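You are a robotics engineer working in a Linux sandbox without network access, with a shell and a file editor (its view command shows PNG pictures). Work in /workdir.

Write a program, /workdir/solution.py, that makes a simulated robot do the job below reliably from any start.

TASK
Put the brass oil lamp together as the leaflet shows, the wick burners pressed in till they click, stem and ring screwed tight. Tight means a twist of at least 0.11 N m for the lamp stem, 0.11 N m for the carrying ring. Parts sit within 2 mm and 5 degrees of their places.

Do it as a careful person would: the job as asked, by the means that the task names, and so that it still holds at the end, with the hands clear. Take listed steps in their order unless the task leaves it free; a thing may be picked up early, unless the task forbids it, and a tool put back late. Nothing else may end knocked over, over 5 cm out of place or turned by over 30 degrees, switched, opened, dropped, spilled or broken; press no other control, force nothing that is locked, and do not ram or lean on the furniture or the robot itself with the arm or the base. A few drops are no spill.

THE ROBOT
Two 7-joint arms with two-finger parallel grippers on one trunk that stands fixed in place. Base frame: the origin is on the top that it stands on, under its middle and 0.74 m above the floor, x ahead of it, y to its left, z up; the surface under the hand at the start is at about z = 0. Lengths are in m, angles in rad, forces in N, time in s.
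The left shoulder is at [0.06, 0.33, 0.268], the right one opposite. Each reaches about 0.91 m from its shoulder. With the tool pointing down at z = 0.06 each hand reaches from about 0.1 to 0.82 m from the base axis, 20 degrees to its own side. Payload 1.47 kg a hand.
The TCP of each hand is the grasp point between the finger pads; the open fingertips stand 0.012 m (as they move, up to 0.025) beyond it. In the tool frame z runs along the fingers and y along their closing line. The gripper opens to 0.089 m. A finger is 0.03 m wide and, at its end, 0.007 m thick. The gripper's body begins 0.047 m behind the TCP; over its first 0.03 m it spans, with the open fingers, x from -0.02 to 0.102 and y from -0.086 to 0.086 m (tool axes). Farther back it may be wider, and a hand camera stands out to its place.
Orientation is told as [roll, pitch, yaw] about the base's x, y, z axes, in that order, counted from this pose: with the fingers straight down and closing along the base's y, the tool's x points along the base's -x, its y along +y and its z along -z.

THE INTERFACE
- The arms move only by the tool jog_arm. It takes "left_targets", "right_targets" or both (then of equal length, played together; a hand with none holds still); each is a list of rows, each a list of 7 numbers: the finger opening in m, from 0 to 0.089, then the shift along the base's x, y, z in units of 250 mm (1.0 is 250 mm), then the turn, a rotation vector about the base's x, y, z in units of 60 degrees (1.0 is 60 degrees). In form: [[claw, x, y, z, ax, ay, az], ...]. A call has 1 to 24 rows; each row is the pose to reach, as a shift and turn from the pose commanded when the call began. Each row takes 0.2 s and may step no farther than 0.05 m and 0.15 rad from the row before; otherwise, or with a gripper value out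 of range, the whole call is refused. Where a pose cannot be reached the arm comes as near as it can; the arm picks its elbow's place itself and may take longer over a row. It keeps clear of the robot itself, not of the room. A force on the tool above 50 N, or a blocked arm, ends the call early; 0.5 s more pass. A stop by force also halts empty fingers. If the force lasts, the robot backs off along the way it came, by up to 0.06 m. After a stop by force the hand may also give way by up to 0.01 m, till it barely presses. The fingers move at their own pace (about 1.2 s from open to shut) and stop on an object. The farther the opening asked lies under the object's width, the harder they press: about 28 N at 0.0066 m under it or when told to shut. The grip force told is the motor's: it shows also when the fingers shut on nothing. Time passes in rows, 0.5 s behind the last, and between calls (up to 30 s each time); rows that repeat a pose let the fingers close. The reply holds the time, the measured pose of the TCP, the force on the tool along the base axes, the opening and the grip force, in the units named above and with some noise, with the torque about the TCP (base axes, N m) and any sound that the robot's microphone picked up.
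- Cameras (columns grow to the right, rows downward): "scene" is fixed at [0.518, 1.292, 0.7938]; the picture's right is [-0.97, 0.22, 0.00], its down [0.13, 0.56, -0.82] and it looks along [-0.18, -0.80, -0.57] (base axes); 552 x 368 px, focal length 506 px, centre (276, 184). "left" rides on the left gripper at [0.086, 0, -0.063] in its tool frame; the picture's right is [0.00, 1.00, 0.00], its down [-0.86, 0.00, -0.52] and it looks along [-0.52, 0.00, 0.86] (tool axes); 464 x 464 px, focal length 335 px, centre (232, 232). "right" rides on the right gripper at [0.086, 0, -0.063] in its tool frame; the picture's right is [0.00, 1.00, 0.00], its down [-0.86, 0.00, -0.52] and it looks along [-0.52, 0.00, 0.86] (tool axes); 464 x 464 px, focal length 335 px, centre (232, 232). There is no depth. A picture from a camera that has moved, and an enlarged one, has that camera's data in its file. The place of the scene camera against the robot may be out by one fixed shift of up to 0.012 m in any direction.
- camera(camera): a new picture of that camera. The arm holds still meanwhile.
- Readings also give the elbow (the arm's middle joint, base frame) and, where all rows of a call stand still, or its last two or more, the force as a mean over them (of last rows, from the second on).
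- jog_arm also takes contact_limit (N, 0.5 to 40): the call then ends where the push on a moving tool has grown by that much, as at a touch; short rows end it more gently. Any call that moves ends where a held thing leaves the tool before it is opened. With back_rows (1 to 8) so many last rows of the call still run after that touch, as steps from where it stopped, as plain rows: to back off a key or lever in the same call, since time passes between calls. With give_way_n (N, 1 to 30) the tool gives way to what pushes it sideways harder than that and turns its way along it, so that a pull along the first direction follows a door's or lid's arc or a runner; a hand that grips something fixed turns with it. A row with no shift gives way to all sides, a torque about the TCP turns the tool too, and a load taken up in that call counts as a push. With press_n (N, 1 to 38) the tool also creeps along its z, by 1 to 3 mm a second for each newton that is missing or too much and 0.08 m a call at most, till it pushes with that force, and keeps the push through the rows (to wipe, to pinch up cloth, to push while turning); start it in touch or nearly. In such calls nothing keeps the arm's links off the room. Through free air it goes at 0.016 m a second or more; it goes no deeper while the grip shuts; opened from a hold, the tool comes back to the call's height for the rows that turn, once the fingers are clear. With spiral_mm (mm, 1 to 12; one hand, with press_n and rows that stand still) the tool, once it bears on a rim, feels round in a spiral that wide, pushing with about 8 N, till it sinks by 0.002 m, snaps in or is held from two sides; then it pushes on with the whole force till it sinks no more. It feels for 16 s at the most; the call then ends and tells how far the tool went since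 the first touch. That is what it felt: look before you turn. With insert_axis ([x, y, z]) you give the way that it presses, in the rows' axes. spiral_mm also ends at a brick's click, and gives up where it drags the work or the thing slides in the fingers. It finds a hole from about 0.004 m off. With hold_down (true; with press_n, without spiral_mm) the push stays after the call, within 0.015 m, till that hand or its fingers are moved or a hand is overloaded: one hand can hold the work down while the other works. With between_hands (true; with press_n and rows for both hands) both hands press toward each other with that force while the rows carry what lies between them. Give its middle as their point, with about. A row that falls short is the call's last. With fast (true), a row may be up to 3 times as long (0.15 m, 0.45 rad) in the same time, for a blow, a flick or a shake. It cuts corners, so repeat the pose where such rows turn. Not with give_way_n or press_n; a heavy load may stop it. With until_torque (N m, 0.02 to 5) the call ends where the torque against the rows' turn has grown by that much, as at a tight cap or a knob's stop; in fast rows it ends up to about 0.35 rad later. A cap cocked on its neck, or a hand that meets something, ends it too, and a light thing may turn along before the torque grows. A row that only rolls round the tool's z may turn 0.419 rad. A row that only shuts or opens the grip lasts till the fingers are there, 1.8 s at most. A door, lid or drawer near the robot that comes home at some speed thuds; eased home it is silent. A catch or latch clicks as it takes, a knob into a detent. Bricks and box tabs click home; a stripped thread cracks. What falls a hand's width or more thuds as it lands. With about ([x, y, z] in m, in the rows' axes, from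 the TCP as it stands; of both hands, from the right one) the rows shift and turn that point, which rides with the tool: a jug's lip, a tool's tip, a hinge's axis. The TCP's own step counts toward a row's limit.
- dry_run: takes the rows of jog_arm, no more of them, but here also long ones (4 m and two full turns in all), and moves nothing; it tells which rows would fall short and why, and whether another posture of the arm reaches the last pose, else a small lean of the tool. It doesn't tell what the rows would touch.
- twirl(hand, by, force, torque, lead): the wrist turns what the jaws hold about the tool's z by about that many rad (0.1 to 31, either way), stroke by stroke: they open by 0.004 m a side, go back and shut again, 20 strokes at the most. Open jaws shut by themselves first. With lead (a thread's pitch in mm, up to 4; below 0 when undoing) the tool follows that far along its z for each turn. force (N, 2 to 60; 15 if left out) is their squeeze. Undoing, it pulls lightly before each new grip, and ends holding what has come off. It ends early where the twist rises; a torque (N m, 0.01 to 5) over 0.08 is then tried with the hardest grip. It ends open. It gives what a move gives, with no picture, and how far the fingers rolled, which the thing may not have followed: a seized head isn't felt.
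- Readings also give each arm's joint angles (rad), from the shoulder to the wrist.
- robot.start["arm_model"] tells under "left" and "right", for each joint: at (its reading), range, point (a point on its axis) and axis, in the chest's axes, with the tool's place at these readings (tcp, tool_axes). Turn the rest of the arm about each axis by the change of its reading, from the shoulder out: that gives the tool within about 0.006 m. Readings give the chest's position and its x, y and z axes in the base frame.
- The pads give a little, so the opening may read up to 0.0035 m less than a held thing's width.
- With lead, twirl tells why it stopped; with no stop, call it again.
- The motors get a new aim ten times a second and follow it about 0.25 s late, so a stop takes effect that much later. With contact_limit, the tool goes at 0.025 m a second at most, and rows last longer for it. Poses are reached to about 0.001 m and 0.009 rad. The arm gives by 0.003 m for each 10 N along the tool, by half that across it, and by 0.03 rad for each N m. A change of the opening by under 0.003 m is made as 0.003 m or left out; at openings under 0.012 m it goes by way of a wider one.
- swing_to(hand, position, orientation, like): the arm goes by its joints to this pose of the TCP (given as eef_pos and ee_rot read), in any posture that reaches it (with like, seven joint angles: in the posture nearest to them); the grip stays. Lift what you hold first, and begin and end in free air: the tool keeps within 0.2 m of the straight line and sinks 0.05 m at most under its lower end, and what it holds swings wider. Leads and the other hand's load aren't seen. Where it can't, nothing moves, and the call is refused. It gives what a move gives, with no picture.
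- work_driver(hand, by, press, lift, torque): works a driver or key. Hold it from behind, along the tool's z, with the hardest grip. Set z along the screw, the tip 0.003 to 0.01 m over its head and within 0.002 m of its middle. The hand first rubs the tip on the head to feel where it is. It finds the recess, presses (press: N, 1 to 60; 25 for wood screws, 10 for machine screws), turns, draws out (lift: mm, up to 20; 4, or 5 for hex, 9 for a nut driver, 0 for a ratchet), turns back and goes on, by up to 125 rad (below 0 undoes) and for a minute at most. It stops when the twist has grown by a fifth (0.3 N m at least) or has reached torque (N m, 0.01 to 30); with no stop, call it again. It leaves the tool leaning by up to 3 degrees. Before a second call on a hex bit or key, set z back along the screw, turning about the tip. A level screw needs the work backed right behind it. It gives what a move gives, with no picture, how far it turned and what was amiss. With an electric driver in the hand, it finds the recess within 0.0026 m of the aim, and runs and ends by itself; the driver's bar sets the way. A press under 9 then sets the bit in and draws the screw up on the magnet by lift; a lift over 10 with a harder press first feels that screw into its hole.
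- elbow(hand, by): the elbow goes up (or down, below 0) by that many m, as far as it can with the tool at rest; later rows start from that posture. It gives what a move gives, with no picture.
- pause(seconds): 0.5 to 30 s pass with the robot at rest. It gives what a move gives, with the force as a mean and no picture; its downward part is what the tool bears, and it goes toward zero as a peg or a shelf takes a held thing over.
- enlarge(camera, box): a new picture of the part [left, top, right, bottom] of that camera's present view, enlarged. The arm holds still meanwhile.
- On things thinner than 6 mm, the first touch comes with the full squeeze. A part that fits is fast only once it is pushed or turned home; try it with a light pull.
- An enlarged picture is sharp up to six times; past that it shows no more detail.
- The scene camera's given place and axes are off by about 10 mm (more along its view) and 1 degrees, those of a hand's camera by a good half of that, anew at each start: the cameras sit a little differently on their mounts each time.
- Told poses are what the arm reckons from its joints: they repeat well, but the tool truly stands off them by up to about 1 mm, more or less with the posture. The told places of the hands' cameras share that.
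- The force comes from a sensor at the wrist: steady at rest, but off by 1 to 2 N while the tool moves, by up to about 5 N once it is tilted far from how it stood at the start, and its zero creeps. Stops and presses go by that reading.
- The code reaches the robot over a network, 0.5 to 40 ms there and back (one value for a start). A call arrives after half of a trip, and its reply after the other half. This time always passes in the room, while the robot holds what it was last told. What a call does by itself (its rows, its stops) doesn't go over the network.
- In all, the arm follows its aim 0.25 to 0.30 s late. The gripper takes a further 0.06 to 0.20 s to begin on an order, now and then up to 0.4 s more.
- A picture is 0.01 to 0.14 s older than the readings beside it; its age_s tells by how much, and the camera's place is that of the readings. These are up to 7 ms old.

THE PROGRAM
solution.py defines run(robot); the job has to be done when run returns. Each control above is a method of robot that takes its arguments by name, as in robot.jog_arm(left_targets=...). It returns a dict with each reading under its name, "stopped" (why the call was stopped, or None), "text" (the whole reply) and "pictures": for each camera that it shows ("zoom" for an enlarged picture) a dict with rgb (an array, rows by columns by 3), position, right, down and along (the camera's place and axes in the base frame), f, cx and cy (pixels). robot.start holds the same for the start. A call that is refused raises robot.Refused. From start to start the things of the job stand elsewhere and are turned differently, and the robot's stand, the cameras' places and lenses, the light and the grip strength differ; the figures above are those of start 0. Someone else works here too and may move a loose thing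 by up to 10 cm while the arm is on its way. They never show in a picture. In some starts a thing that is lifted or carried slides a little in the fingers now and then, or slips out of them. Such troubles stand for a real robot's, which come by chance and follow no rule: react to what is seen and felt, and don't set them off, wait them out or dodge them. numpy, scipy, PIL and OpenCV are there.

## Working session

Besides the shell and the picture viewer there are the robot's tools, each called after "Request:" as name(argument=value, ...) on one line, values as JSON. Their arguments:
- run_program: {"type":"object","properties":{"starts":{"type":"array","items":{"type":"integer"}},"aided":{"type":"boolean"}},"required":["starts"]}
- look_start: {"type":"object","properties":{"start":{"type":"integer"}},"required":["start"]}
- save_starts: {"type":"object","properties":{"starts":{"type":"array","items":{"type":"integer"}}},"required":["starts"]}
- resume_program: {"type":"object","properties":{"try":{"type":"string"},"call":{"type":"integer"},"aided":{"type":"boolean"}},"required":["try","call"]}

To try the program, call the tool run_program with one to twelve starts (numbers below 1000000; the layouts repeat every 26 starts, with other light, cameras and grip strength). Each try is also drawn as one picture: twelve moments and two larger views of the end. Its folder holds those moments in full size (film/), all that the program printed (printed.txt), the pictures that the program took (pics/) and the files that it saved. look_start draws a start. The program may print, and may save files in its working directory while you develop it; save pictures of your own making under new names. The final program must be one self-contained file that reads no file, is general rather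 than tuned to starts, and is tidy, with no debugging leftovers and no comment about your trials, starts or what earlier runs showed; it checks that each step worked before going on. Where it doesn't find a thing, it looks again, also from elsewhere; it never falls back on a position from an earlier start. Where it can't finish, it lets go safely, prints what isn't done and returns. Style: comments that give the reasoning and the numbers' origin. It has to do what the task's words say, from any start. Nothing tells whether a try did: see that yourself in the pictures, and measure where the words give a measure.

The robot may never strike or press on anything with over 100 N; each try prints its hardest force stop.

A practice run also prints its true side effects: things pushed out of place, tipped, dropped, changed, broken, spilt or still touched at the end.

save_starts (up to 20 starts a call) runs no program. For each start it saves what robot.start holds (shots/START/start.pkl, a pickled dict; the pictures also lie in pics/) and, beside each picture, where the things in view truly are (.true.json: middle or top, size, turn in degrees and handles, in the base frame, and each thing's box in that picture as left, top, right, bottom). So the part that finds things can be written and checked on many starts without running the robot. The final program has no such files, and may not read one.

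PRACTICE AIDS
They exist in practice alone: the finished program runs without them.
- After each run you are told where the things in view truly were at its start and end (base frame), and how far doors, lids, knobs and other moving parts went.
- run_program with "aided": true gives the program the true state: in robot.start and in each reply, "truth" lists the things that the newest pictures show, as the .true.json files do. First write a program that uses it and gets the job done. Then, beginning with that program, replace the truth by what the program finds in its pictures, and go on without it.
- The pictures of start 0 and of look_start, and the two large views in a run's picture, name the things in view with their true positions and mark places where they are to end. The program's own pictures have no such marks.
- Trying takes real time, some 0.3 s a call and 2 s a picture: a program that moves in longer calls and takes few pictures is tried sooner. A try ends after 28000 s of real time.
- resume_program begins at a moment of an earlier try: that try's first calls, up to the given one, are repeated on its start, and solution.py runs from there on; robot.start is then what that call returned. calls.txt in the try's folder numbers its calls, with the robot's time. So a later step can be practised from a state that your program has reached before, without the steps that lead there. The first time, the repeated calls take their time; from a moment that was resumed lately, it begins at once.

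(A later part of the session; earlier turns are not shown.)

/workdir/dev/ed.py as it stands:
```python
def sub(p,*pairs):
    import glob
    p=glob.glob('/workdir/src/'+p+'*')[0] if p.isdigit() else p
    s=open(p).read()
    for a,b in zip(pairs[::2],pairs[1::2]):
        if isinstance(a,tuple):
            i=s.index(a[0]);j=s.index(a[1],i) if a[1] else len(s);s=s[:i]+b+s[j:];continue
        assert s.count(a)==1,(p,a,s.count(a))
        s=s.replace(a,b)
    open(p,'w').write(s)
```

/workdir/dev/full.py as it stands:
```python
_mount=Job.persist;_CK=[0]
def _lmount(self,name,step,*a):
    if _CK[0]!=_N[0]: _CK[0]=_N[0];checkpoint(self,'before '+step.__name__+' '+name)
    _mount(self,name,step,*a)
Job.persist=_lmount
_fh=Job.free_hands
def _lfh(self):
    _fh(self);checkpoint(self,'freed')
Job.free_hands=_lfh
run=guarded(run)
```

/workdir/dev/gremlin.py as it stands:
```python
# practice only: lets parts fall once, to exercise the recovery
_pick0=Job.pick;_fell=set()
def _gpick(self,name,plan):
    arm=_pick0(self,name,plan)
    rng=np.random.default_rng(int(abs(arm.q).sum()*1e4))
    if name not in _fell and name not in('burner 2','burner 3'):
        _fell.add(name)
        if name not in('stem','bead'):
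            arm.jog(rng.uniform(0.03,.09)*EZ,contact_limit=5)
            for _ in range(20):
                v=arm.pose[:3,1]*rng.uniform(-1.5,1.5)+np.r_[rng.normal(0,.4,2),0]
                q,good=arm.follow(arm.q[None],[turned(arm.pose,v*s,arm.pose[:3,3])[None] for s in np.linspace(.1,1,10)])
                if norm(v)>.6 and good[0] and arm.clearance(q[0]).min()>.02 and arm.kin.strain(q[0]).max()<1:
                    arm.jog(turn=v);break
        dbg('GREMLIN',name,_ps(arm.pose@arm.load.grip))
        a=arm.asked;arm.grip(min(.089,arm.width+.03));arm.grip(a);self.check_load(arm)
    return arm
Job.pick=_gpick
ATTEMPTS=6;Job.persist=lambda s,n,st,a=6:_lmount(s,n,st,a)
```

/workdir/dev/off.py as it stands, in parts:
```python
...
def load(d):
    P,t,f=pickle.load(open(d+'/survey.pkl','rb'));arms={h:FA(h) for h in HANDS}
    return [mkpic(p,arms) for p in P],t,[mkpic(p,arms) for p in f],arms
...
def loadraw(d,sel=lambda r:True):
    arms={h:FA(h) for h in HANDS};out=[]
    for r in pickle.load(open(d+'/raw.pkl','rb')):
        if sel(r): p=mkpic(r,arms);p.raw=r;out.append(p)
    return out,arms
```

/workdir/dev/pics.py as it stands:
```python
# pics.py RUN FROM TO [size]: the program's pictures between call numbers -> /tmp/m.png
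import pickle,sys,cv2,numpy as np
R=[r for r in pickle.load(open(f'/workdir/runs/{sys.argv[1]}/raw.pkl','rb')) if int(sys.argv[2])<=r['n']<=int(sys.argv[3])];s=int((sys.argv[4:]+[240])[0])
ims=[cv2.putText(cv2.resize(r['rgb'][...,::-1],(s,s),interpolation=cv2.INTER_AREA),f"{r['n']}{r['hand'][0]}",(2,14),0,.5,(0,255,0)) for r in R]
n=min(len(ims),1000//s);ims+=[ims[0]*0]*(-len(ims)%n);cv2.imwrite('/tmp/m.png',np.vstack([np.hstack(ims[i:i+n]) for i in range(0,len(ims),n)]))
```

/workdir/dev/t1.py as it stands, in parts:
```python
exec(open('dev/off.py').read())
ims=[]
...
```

```bash
cd /workdir && python3 - <<'E'
exec(open('dev/ed.py').read())
sub('dev/off.py',"pickle.load(open(d+'/raw.pkl','rb'))","[r for f in sorted(__import__('glob').glob(d+'/raw*.pkl')) for r in pickle.load(open(f,'rb'))]")
sub('dev/pics.py',"for r in pickle.load(open(f'/workdir/runs/{sys.argv[1]}/raw.pkl','rb'))","for f in sorted(__import__('glob').glob(f'/workdir/runs/{sys.argv[1]}/raw*.pkl')) for r in pickle.load(open(f,'rb'))")
E
```

```text
(no output)
```

Request:
run_program(starts=[132,133,137,140,145,149], aided=true)

```text
start 132: the program ran to its end; ended at 1956 s after 1223 calls; force stops 0; side effects: lamp lid was dropped, not set down; lamp font was dropped, not set down; lamp ring was dropped, not set down; picture: runs/042_start132/film.png
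truly, at the start (base frame, m): lamp foot middle [0.282, -0.065, 0.026], turned -83.0 degrees; glazed bead middle [0.281, 0.096, 0.026], turned -109.0 degrees; oil font middle [0.425, -0.359, 0.025], turned 90.0 degrees; font lid middle [0.296, 0.293, 0.015], turned 102.0 degrees; light shield middle [0.117, 0.156, 0.02], turned 67.0 degrees; lamp stem middle [0.31, 0.185, 0.113], turned -90.0 degrees; wick burner middle [0.444, -0.109, 0.007], turned 64.0 degrees; wick burner middle [0.156, -0.105, 0.007], turned 84.0 degrees; carrying ring middle [0.318, -0.328, 0.022], turned 115.0 degrees; leaflet middle [0.617, -0.172, 0.133], turned -90.0 degrees
truly, at the end (base frame, m): lamp foot middle [0.236, -0.149, 0.026], turned -84.0 degrees; glazed bead middle [0.236, -0.149, 0.102], turned -45.0 degrees; oil font middle [0.23, -0.161, 0.143], turned -26.0 degrees; font lid middle [0.236, -0.149, 0.177], turned 94.0 degrees; light shield middle [0.224, -0.15, 0.216], turned 96.0 degrees; lamp stem middle [0.236, -0.149, 0.143], turned 55.0 degrees; wick burner middle [0.205, -0.103, 0.162], turned 101.0 degrees; wick burner middle [0.212, -0.198, 0.162], turned -45.0 degrees; wick burner middle [0.291, -0.144, 0.162], turned 49.0 degrees; carrying ring middle [0.236, -0.149, 0.265], turned 124.0 degrees
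stem: the lamp stem slipped out of the fingers
stem: there is no way to take the lamp stem
stem: there is no way to take the lamp stem
stem: the lamp is not where it was
bead: the glazed bead slipped out of the fingers
font: the oil font slipped out of the fingers
font: the oil font slipped out of the fingers
burner 1: the wick burner slipped out of the fingers
burner 3: the left arm cannot go there
lid: the font lid slipped out of the fingers
shield: the light shield slipped out of the fingers
shield: the left arm was stopped: stopped (left hand): the held thing left the tool; the commanded pose is now the measured one
ring: the carrying ring slipped out of the fingers
The lamp is assembled.

start 133: the program ran to its end; ended at 1910 s after 1246 calls; force stops 0; side effects: lamp lid on the floor; picture: runs/042_start133/film.png
truly, at the start (base frame, m): lamp foot middle [0.273, 0.355, 0.026], turned -27.0 degrees; glazed bead middle [0.4, 0.266, 0.016], turned 116.0 degrees; font lid middle [0.576, 0.56, 0.015], turned 46.0 degrees; light shield middle [0.474, 0.376, 0.033], turned -7.0 degrees; lamp stem middle [0.562, 0.407, 0.113], turned -135.0 degrees; wick burner middle [0.167, 0.199, 0.007], turned 101.0 degrees; wick burner middle [0.223, 0.208, 0.007], turned -80.0 degrees; carrying ring middle [0.046, 0.115, 0.006], turned 14.0 degrees; leaflet middle [0.61, 0.098, 0.133], turned -134.0 degrees
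truly, at the end (base frame, m): lamp foot middle [0.273, 0.355, 0.026], turned -27.0 degrees; glazed bead middle [0.273, 0.355, 0.102], turned 15.0 degrees; oil font middle [0.262, 0.362, 0.143], turned -121.0 degrees; light shield middle [0.474, 0.376, 0.033], turned -7.0 degrees; lamp stem middle [0.273, 0.355, 0.143], turned -123.0 degrees; wick burner middle [0.322, 0.382, 0.162], turned 43.0 degrees; wick burner middle [0.273, 0.3, 0.162], turned -62.0 degrees; wick burner middle [0.226, 0.383, 0.161], turned 60.0 degrees; carrying ring middle [0.046, 0.115, 0.006], turned 14.0 degrees
stem: the lamp stem slipped out of the fingers
bead: the glazed bead slipped out of the fingers
font: the oil font slipped out of the fingers
burner 1: the wick burner slipped out of the fingers
lid: the font lid slipped out of the fingers
lid: the font lid was not found
lid: the font lid was not found
lid: the font lid was not found
lid: the font lid was not found
lid: the font lid was not found
Stopped, because the font lid was not found.  Not mounted: shield, lid, ring.

start 137: the program ran to its end; ended at 1932 s after 1239 calls; force stops 0; side effects: none; picture: runs/042_start137/film.png
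truly, at the start (base frame, m): lamp foot middle [0.228, 0.225, 0.026], turned -136.0 degrees; glazed bead middle [0.373, 0.234, 0.016], turned -35.0 degrees; oil font middle [0.328, 0.012, 0.041], turned -146.0 degrees; light shield middle [0.502, 0.516, 0.02], turned -94.0 degrees; lamp stem middle [0.31, 0.485, 0.113], turned -90.0 degrees; wick burner middle [0.182, -0.148, 0.007], turned -4.0 degrees; wick burner middle [0.087, 0.192, 0.007], turned 56.0 degrees; wick burner middle [0.372, -0.219, 0.007], turned 3.0 degrees; carrying ring middle [0.198, -0.081, 0.015], turned 65.0 degrees; leaflet middle [0.558, 0.225, 0.133], turned -89.0 degrees
truly, at the end (base frame, m): lamp foot middle [0.229, 0.226, 0.026], turned -138.0 degrees; glazed bead middle [0.23, 0.226, 0.102], turned 140.0 degrees; oil font middle [0.229, 0.239, 0.143], turned 180.0 degrees; font lid middle [-0.061, 0.477, 0.015], turned 166.0 degrees; light shield middle [0.502, 0.516, 0.02], turned -94.0 degrees; lamp stem middle [0.229, 0.226, 0.143], turned -70.0 degrees; wick burner middle [0.277, 0.198, 0.162], turned -46.0 degrees; wick burner middle [0.182, 0.198, 0.162], turned 35.0 degrees; carrying ring middle [0.198, -0.081, 0.015], turned 65.0 degrees
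stem: the lamp stem slipped out of the fingers
bead: the glazed bead slipped out of the fingers
font: the oil font slipped out of the fingers
burner 1: the wick burner is no longer where it was
burner 1: the wick burner slipped out of the fingers
lid: the font lid slipped out of the fingers
lid: the font lid was not found
lid: the font lid was not found
lid: the font lid is no longer where it was
lid: the font lid was not found
lid: the font lid was not found
Stopped, because the font lid was not found.  Not mounted: shield, lid, ring.

start 140: the program ran to its end; ended at 787 s after 448 calls; force stops 0; side effects: none; picture: runs/042_start140/film.png
truly, at the start (base frame, m): lamp foot middle [0.355, -0.075, 0.026], turned 38.0 degrees; glazed bead middle [0.196, 0.298, 0.016], turned 34.0 degrees; oil font middle [0.402, -0.294, 0.025], turned 125.0 degrees; font lid middle [0.157, -0.122, 0.015], turned 94.0 degrees; light shield middle [0.103, 0.082, 0.02], turned 59.0 degrees; lamp stem middle [0.31, 0.185, 0.113], turned -90.0 degrees; wick burner middle [0.39, -0.442, 0.007], turned -131.0 degrees; wick burner middle [0.043, -0.139, 0.007], turned 93.0 degrees; wick burner middle [0.163, -0.2, 0.007], turned -81.0 degrees; leaflet middle [0.593, -0.035, 0.133], turned -91.0 degrees
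truly, at the end (base frame, m): lamp foot middle [0.354, -0.075, 0.026], turned 38.0 degrees; glazed bead middle [0.355, -0.075, 0.102], turned -11.0 degrees; oil font middle [0.368, -0.075, 0.143], turned 90.0 degrees; font lid middle [0.157, -0.122, 0.015], turned 94.0 degrees; light shield middle [0.103, 0.082, 0.02], turned 59.0 degrees; lamp stem middle [0.354, -0.075, 0.143], turned -61.0 degrees; wick burner middle [0.39, -0.442, 0.007], turned -131.0 degrees; wick burner middle [0.076, -0.03, 0.007], turned 176.0 degrees; wick burner middle [0.163, -0.2, 0.007], turned -81.0 degrees; carrying ring middle [0.153, -0.396, 0.006], turned 58.0 degrees
stem: the lamp stem slipped out of the fingers
bead: the glazed bead slipped out of the fingers
font: the oil font slipped out of the fingers
burner 1: the wick burner slipped out of the fingers
burner 1: there is no way to take the wick burner
burner 1: there is no way to take the wick burner
burner 1: there is no way to take the wick burner
burner 1: there is no way to take the wick burner
burner 1: there is no way to take the wick burner
Stopped, because there is no way to take the wick burner.  Not mounted: shield, lid, ring, burner 1, burner 2, burner 3.

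start 145: the program ran to its end; ended at 1657 s after 1005 calls; force stops 0; side effects: lamp shade was dropped, not set down; lamp font was dropped, not set down; lamp lid was dropped, not set down; lamp ring was dropped, not set down; picture: runs/042_start145/film.png
truly, at the start (base frame, m): lamp foot middle [0.283, 0.196, 0.026], turned -9.0 degrees; glazed bead middle [0.276, 0.379, 0.026], turned -96.0 degrees; oil font middle [0.348, 0.009, 0.041], turned -160.0 degrees; font lid middle [0.105, 0.184, 0.015], turned -25.0 degrees; light shield middle [0.496, 0.487, 0.02], turned -51.0 degrees; lamp stem middle [0.31, 0.485, 0.113], turned -90.0 degrees; wick burner middle [0.331, -0.248, 0.007], turned 48.0 degrees; wick burner middle [0.165, 0.039, 0.007], turned -150.0 degrees; wick burner middle [0.163, -0.116, 0.007], turned -104.0 degrees; carrying ring middle [0.413, -0.109, 0.006], turned 55.0 degrees; leaflet middle [0.577, 0.164, 0.133], turned -98.0 degrees
truly, at the end (base frame, m): lamp foot middle [0.284, 0.196, 0.026], turned -10.0 degrees; glazed bead middle [0.284, 0.196, 0.102], turned -171.0 degrees; oil font middle [0.291, 0.183, 0.143], turned 30.0 degrees; font lid middle [0.284, 0.195, 0.177], turned -165.0 degrees; light shield middle [0.278, 0.206, 0.216], turned 29.0 degrees; lamp stem middle [0.284, 0.196, 0.143], turned 86.0 degrees; wick burner middle [0.229, 0.195, 0.162], turned -151.0 degrees; wick burner middle [0.312, 0.243, 0.162], turned 55.0 degrees; wick burner middle [0.311, 0.147, 0.162], turned -137.0 degrees; carrying ring middle [0.284, 0.196, 0.265], turned -168.0 degrees
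stem: the lamp stem slipped out of the fingers
stem: the lamp stem is no longer where it was
bead: the glazed bead slipped out of the fingers
font: the oil font slipped out of the fingers
burner 1: the wick burner slipped out of the fingers
lid: the font lid slipped out of the fingers
shield: the light shield slipped out of the fingers
ring: the carrying ring slipped out of the fingers
The lamp is assembled.

start 149: the program ran to its end; ended at 2452 s after 1496 calls; force stops 0; side effects: lamp shade on the floor; lamp shade was dropped, not set down; lamp lid was dropped, not set down; lamp font was dropped, not set down; picture: runs/042_start149/film.png
truly, at the start (base frame, m): lamp foot middle [0.373, 0.239, 0.026], turned 68.0 degrees; glazed bead middle [0.487, 0.181, 0.016], turned 76.0 degrees; oil font middle [0.298, 0.054, 0.027], turned -128.0 degrees; font lid middle [0.354, 0.42, 0.015], turned -51.0 degrees; light shield middle [0.472, 0.491, 0.02], turned -136.0 degrees; lamp stem middle [0.562, 0.407, 0.113], turned -135.0 degrees; wick burner middle [0.284, -0.088, 0.007], turned -88.0 degrees; wick burner middle [0.31, 0.367, 0.007], turned 85.0 degrees; wick burner middle [0.03, 0.171, 0.007], turned 120.0 degrees; carrying ring middle [0.213, 0.148, 0.017], turned -172.0 degrees; leaflet middle [0.602, 0.025, 0.133], turned -139.0 degrees
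truly, at the end (base frame, m): lamp foot middle [0.382, 0.234, 0.026], turned 43.0 degrees; glazed bead middle [0.382, 0.235, 0.102], turned 2.0 degrees; oil font middle [0.392, 0.225, 0.143], turned 46.0 degrees; font lid middle [0.382, 0.234, 0.177], turned 101.0 degrees; lamp stem middle [0.382, 0.234, 0.143], turned 111.0 degrees; wick burner middle [0.329, 0.22, 0.162], turned 34.0 degrees; wick burner middle [0.396, 0.288, 0.162], turned 107.0 degrees; wick burner middle [0.421, 0.196, 0.162], turned -111.0 degrees; carrying ring middle [0.211, 0.15, 0.017], turned -178.0 degrees
stem: the lamp stem slipped out of the fingers
bead: the glazed bead slipped out of the fingers
font: the oil font slipped out of the fingers
burner 1: the wick burner slipped out of the fingers
burner 3: the right arm was stopped: stopped (right hand): the arm was blocked; the commanded pose is now the measured one
burner 3: the lamp is not where it was
lid: the font lid slipped out of the fingers
shield: the light shield slipped out of the fingers
shield: the light shield was not found
shield: the light shield was not found
shield: the light shield was not found
shield: the light shield was not found
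shield: the light shield was not found
Stopped, because the light shield was not found.  Not mounted: shield, ring.
```

```bash
cd /workdir && ls && wc -l src/*.py && ls runs | tail -20 && cat build.sh lg.sh lq.sh lr.sh all.sh
```

```text
__pycache__
all.sh
build.sh
dev
lg.sh
lq.sh
lr.sh
montage.py
pics
runs
shots
solution.py
src
start0
tools_dump.py
   133 src/10_geometry.py
   154 src/20_parts.py
   212 src/30_arm.py
    68 src/40_world.py
   382 src/50_motion.py
   326 src/60_picture.py
   228 src/70_finding.py
   112 src/75_looking.py
   208 src/80_grips.py
   192 src/85_scout.py
   559 src/90_job.py
  2574 total
035_start52
036_start53
037_start64
038_start56
039_start12
040_start12
041_start104
041_start105
041_start108
041_start113
041_start116
041_start120
041_start126
041_start129
042_start132
042_start133
042_start137
042_start140
042_start145
042_start149
#!/bin/bash
# usage: build.sh [extra dev files appended]
cd /workdir; cat src/*.py "$@" > solution.py; python3 -m py_compile solution.py
#!/bin/bash
# lg.sh RUN [from] [to]: compact log
cd /workdir; grep -v "swing_to\|enlarge\| camera$\|pause" runs/$1/log.txt | sed -e 's/ jog_arm//; s/contact_limit/cl/; s/\[ \+/[/g; s/ \+/ /g; s/ \]/]/g; s/\[-\?0\. -\?0\. -\?0\.\]/0/g; s/\/[0-9]* \([lr]\) / \1 /; s/stopped in row \([0-9]*\) ([a-z]* hand): the force on the tool changed.*/STOP\1/; s/:: first_good//' | cut -c1-210 | sed -n "${2:-1},${3:-\$}p"
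#!/bin/bash
# quiet log: only eventful lines
cd /workdir; ./lg.sh $1 | sed 's/; the commanded.*//; s/about=[^]]*\]//; s/stopped in row [0-9]* ([a-z]* hand): //' | grep -v "F \[-\?[0-3]\.[0-9]\? -\?[0-3]\.[0-9]\? -\?[0-3]\.[0-9]\?\] .*N$" | grep -v "^ File\|\^\|^  F[0-9]" | cut -c1-${W:-180}
#!/bin/bash
# lr.sh RUN FROMCALL TOCALL: full log between call numbers
cd /workdir; awk -v a=$2 -v b=$3 '/^#/{n=substr($1,2)+0} n>=a&&n<=b' runs/$1/log.txt | sed -e 's/ jog_arm//; s/contact_limit/cl/; s/\[ \+/[/g; s/ \+/ /g; s/ \]/]/g; s/\[-\?0\. -\?0\. -\?0\.\]/0/g; s/\/[0-9]* \([lr]\) / \1 /; s/stopped in row \([0-9]*\) ([a-z]* hand): /STOP\1 /; s/:: first_good//; s/ M \[[^]]*\]//; s/seconds=0.5//' | grep -v "${4:-XXXX}" | cut -c1-170
#!/bin/bash
# all.sh ARGS...: fake runs on two cores
cd /workdir; export OMP_NUM_THREADS=1 OPENBLAS_NUM_THREADS=1
printf '%s\n' "$@" | xargs -P2 -n2 python3 -W ignore dev/fake.py
```

```bash
cd /workdir && for r in 042_start149 042_start137 042_start140 042_start132; do echo "== $r"; grep -E "CHECKPOINT|>>" runs/$r/log.txt | cut -c1-200 | head -50; done
```

```text
== 042_start149
CHECKPOINT before clear_of_lamp font 72
>> stem: the lamp stem slipped out of the fingers
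CHECKPOINT freed 93
CHECKPOINT before thread_on bead 240
>> bead: the glazed bead slipped out of the fingers
CHECKPOINT freed 259
CHECKPOINT before thread_on font 304
>> font: the oil font slipped out of the fingers
CHECKPOINT freed 325
CHECKPOINT before press_in burner 1 369
>> burner 1: the wick burner slipped out of the fingers
CHECKPOINT freed 395
CHECKPOINT before press_in burner 2 470
CHECKPOINT before press_in burner 3 544
>> burner 3: the right arm was stopped: stopped (right hand): the arm was blocked; the commanded pose is now the measured one
CHECKPOINT freed 570
>> burner 3: the lamp is not where it was
CHECKPOINT freed 583
CHECKPOINT before thread_on lid 638
>> lid: the font lid slipped out of the fingers
CHECKPOINT freed 660
CHECKPOINT before set_shield shield 734
>> shield: the light shield slipped out of the fingers
CHECKPOINT freed 766
>> shield: the light shield was not found
CHECKPOINT freed 917
>> shield: the light shield was not found
CHECKPOINT freed 1061
>> shield: the light shield was not found
CHECKPOINT freed 1203
>> shield: the light shield was not found
CHECKPOINT freed 1354
>> shield: the light shield was not found
>> Stopped, because the light shield was not found.  Not mounted: shield, ring.
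CHECKPOINT freed 1490
== 042_start137
CHECKPOINT before clear_of_lamp font 63
>> stem: the lamp stem slipped out of the fingers
CHECKPOINT freed 83
CHECKPOINT before thread_on bead 217
>> bead: the glazed bead slipped out of the fingers
CHECKPOINT freed 236
CHECKPOINT before thread_on font 281
>> font: the oil font slipped out of the fingers
CHECKPOINT freed 302
CHECKPOINT before press_in burner 1 376
>> burner 1: the wick burner is no longer where it was
CHECKPOINT freed 386
>> burner 1: the wick burner slipped out of the fingers
CHECKPOINT freed 413
CHECKPOINT before press_in burner 2 496
CHECKPOINT before press_in burner 3 568
CHECKPOINT before thread_on lid 642
>> lid: the font lid slipped out of the fingers
CHECKPOINT freed 664
>> lid: the font lid was not found
CHECKPOINT freed 796
>> lid: the font lid was not found
CHECKPOINT freed 927
>> lid: the font lid is no longer where it was
CHECKPOINT freed 960
>> lid: the font lid was not found
CHECKPOINT freed 1107
>> lid: the font lid was not found
>> Stopped, because the font lid was not found.  Not mounted: shield, lid, ring.
CHECKPOINT freed 1230
== 042_start140
CHECKPOINT before clear_of_lamp font 64
>> stem: the lamp stem slipped out of the fingers
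CHECKPOINT freed 84
CHECKPOINT before thread_on bead 211
>> bead: the glazed bead slipped out of the fingers
CHECKPOINT freed 236
CHECKPOINT before thread_on font 291
>> font: the oil font slipped out of the fingers
CHECKPOINT freed 314
CHECKPOINT before press_in burner 1 366
>> burner 1: the wick burner slipped out of the fingers
CHECKPOINT freed 392
>> burner 1: there is no way to take the wick burner
CHECKPOINT freed 399
>> burner 1: there is no way to take the wick burner
CHECKPOINT freed 403
>> burner 1: there is no way to take the wick burner
CHECKPOINT freed 434
>> burner 1: there is no way to take the wick burner
CHECKPOINT freed 438
>> burner 1: there is no way to take the wick burner
>> Stopped, because there is no way to take the wick burner.  Not mounted: shield, lid, ring, burner 1, burner 2, burner 3.
CHECKPOINT freed 444
== 042_start132
CHECKPOINT before clear_of_lamp font 72
>> stem: the lamp stem slipped out of the fingers
CHECKPOINT freed 94
>> stem: there is no way to take the lamp stem
CHECKPOINT freed 104
>> stem: there is no way to take the lamp stem
CHECKPOINT freed 111
>> stem: the lamp is not where it was
CHECKPOINT freed 197
CHECKPOINT before thread_on bead 325
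>> bead: the glazed bead slipped out of the fingers
CHECKPOINT freed 346
CHECKPOINT before thread_on font 389
>> font: the oil font slipped out of the fingers
CHECKPOINT freed 407
>> font: the oil font slipped out of the fingers
CHECKPOINT freed 438
CHECKPOINT before press_in burner 1 511
>> burner 1: the wick burner slipped out of the fingers
CHECKPOINT freed 534
CHECKPOINT before press_in burner 2 615
CHECKPOINT before press_in burner 3 714
>> burner 3: the left arm cannot go there
CHECKPOINT freed 776
CHECKPOINT before thread_on lid 819
>> lid: the font lid slipped out of the fingers
CHECKPOINT freed 843
CHECKPOINT before set_shield shield 888
>> shield: the light shield slipped out of the fingers
CHECKPOINT freed 918
>> shield: the left arm was stopped: stopped (left hand): the held thing left the tool; the commanded pose is now the measured one
CHECKPOINT freed 950
CHECKPOINT before screw_on_ring ring 1040
>> ring: the carrying ring slipped out of the fingers
CHECKPOINT freed 1063
CHECKPOINT before check_shield shield 1206
>> The lamp is assembled.
CHECKPOINT freed 1214
```

```bash
cd /workdir && ./lr.sh 042_start149 544 585
```

```text
#544 l enlarge
  F30 oil font q0.92 [232 161] [370.4 241.3 118.5] lean0.8 yaw165.5 moved [-0.5 0.4 0.5] [-0.8 0. -0.6] [0s]
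  F31 wick burner q0.89 [166 82] [384.4 294.9 145.] lean0.7 yaw-77.7 moved [0.1 0.6 -1.1] [-0.6 -0.2 2.9] [0s]
 :: measure [384.4 294.7 144.3] lean0.6 yaw-76.5 lamp [370.4 241.2 118.] lean0.8 yaw165.5 [1s]
 :: inspect 0.0 mm high [1s]
CHECKPOINT before press_in burner 3 544
#545 t845 l swing_to -> [211.9 633.8 340.] F [0.4 -0.1 0.8] w20.0/0N dq0.08
#546 t847 l swing_to -> [-88.9 543.3 407.7] F [0.2 0. 0.3] w20.0/0N dq0.12
#547 t848 r swing_to -> [355.9 216.9 314.5] F [-0.7 -0.3 -0.1] w48.0/0N dq0.02
#548 t851 r swing_to -> [243.5 -147.1 407.6] F [0. 0.2 -0.1] w48.0/0N dq0.01
#549 t855 r swing_to -> [-10.1 171.8 125.2] F [-0.2 0. 0.] w48.0/0N dq0.05
#550 r enlarge
#551 t859 r swing_to -> [-25.2 171.3 118.5] F [0. 0.2 -0.1] w48.0/0N dq0.02
#552 r enlarge
 :: recognise burner 3 q1.00 [201 227] [21.7 185.4 7.] lean90.0 yaw-58.3 [0s]
 :: plan burner 3 c3.5 r w14/14 pitch -0>-90 roll 0 [12. 21.] [1s]
#553 t862 r 2x w0.024 0 0 -> [-25.4 171.3 118.5] F [-0.2 0. 0.] w24.1/0N
#554 t864 r swing_to -> [-32.2 170.6 185.] F [-0.2 0.6 0.] w24.1/0N dq0.01
#555 t865 r swing_to -> [37.4 159.2 98.] F [-0.4 0. -0.1] w24.1/0N dq0.02
#556 t866 r 1x w0.024 [-1.3 1.6 -14.] [-0. -0.3 0.1] -> [35.4 160.9 83.7] F [-0.1 -0.1 0.] w24.1/0N
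#557 r enlarge
#558 t867 r 2x w0.024 [0.9 0.1 -20.7] [0.1 0.2 0.] cl=6 -> [36.1 161.1 62.8] F [-0.2 0.1 0.1] w24.1/0N
#560 t868 r pause  -> [36.4 161.3 63.] F [-0.1 0.1 -0.3] w24.1/0N
#561 t870 r 6x w0.024 [0. 0. -29.] 0 cl=4 -> [36.5 161.3 34.1] F [-0.3 0.1 0.1] w24.1/0N
#562 t872 r 5x w0.024 [0. 0. -6.1] 0 cl=4 -> [36.8 161. 28.2] F [-0.3 0.4 -0.1] w24.1/0N
#563 t872 r pause  -> [36.8 161. 28.4] F [-0.1 0.3 0.] w24.1/0N
#564 t874 r 2x w0.004 0 0 -> [36.8 161. 28.3] F [-0.3 0.2 0.] w14.0/23N
#565 t876 r 2x w0.004 [-0. -0. 20.] 0 cl=15 -> [36.2 161. 48.2] F [0. 0.2 -0.3] w14.0/23N
#566 t877 r 5x w0.004 [0. 0. 60.] 0 -> [36.2 160.9 108.6] F [0. 0. -0.5] w14.0/23N
#567 t878 r swing_to -> [48.5 124.4 110.9] F [-0.4 0.5 0.] w14.0/23N dq0.06
#568 t880 r swing_to -> [254.7 -18.7 439.6] F [0. 0.3 0.1] w14.0/23N dq0.01
569 r swing_to REFUSED the right arm refused swing_to: it found no way there; nothing moved [0.5444 0.5737 0.296 2.1129 -0.1938 -0.9699 2.2586] [0.607 -0.794 0.597 2.297 
#569 t882 r swing_to -> [354.6 194.8 374.1] F [-0.4 0. 0.2] w14.0/24N dq0.04
#570 t885 r swing_to -> [496.6 187.1 273.] F [-0.6 -0.2 -0.2] w14.0/23N dq1.14 the right forearm leant on something, up to 30 N stops so far: 1 stopped (right hand): the 
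>> burner 3: the right arm was stopped: stopped (right hand): the arm was blocked; the commanded pose is now the measured one
CHECKPOINT freed 570
#571 t888 r swing_to -> [257.2 244.7 245.6] F [-0.3 0.2 0.] w14.0/24N dq0.02 the right forearm leant on something, up to 12 N stops so far: 1
#572 t890 r swing_to -> [254.4 -19.2 439.8] F [-0.4 0. -0.2] w14.0/23N dq0.01 stops so far: 1
#573 t894 r swing_to -> [394.1 187.5 221.2] F [-0.6 0. -0.2] w14.0/23N dq0.06 stops so far: 1
#574 t895 r 1x w0.004 [0.6 0.5 -18.] [-0. 0. 0.3] cl=6 -> [395.2 188.3 202.5] F [-0.6 0. -0.2] w14.0/23N stops so far: 1
#575 r enlarge
#576 t897 l swing_to -> [253. 631.1 323.8] F [0.4 -0.3 0.9] w20.0/0N dq0.02 stops so far: 1
#577 t899 l swing_to -> [481.1 276.4 260.5] F [0.7 0. 0.7] w20.0/0N dq0.02 stops so far: 1
#578 l enlarge
  F32 oil font q0.25 [34 58] [368.5 238.2 114.7] lean3.0 yaw-85.5 moved [-2.9 -2.6 -3.4] [-1.2 -2.5 4.] [1s]
  F33 wick burner q0.94 [187 142] [410.1 203.8 173.8] lean0.6 yaw43.5 moved [-0. 0.5 0.] [-0.4 0.5 -1.7] [0s]
#579 t903 l swing_to -> [467.8 315.9 250.1] F [0.7 -0.2 0.6] w20.0/0N dq0.01 stops so far: 1
#580 l enlarge
  F34 oil font q0.24 [36 55 40] [370.8 238.1 115.3] lean3.9 yaw-85.8 moved [-1.1 -3. -2.8] [-0.4 -3.9 3.8] [2s]
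  F35 wick burner q0.95 [188 143 161] [409.9 203.7 173.8] lean0.6 yaw45.9 moved [-0.1 0.4 0.] [-0.4 0.4 0.7] [0s]
#581 t907 l swing_to -> [310.8 349.1 239.5] F [0.5 -0.1 0.9] w20.0/0N dq0.03 stops so far: 1
#582 l enlarge
  F36 oil font q0.27 [41 60 41 59] [373.4 240.1 117.5] lean2.9 yaw-86.2 moved [1.9 -1.2 -0.6] [0.3 -3. 3.4] [2s]
  F37 wick burner q0.92 [186 143 159 105] [410.3 203.8 173.8] lean0.4 yaw44.0 moved [0.2 0.5 0.] [-0.3 0.3 -1.2] [0s]
>> burner 3: the lamp is not where it was
#583 t911 r 4x w0.004 [0. 0. 40.] 0 -> [395.1 188. 243.1] F [-0.4 0. -0.1] w14.0/24N stops so far: 1
CHECKPOINT freed 583
#584 t914 l swing_to -> [333.1 273.7 293.7] F [0. 0.4 0.3] w20.0/0N dq0.01 stops so far: 1
#585 l enlarge
```

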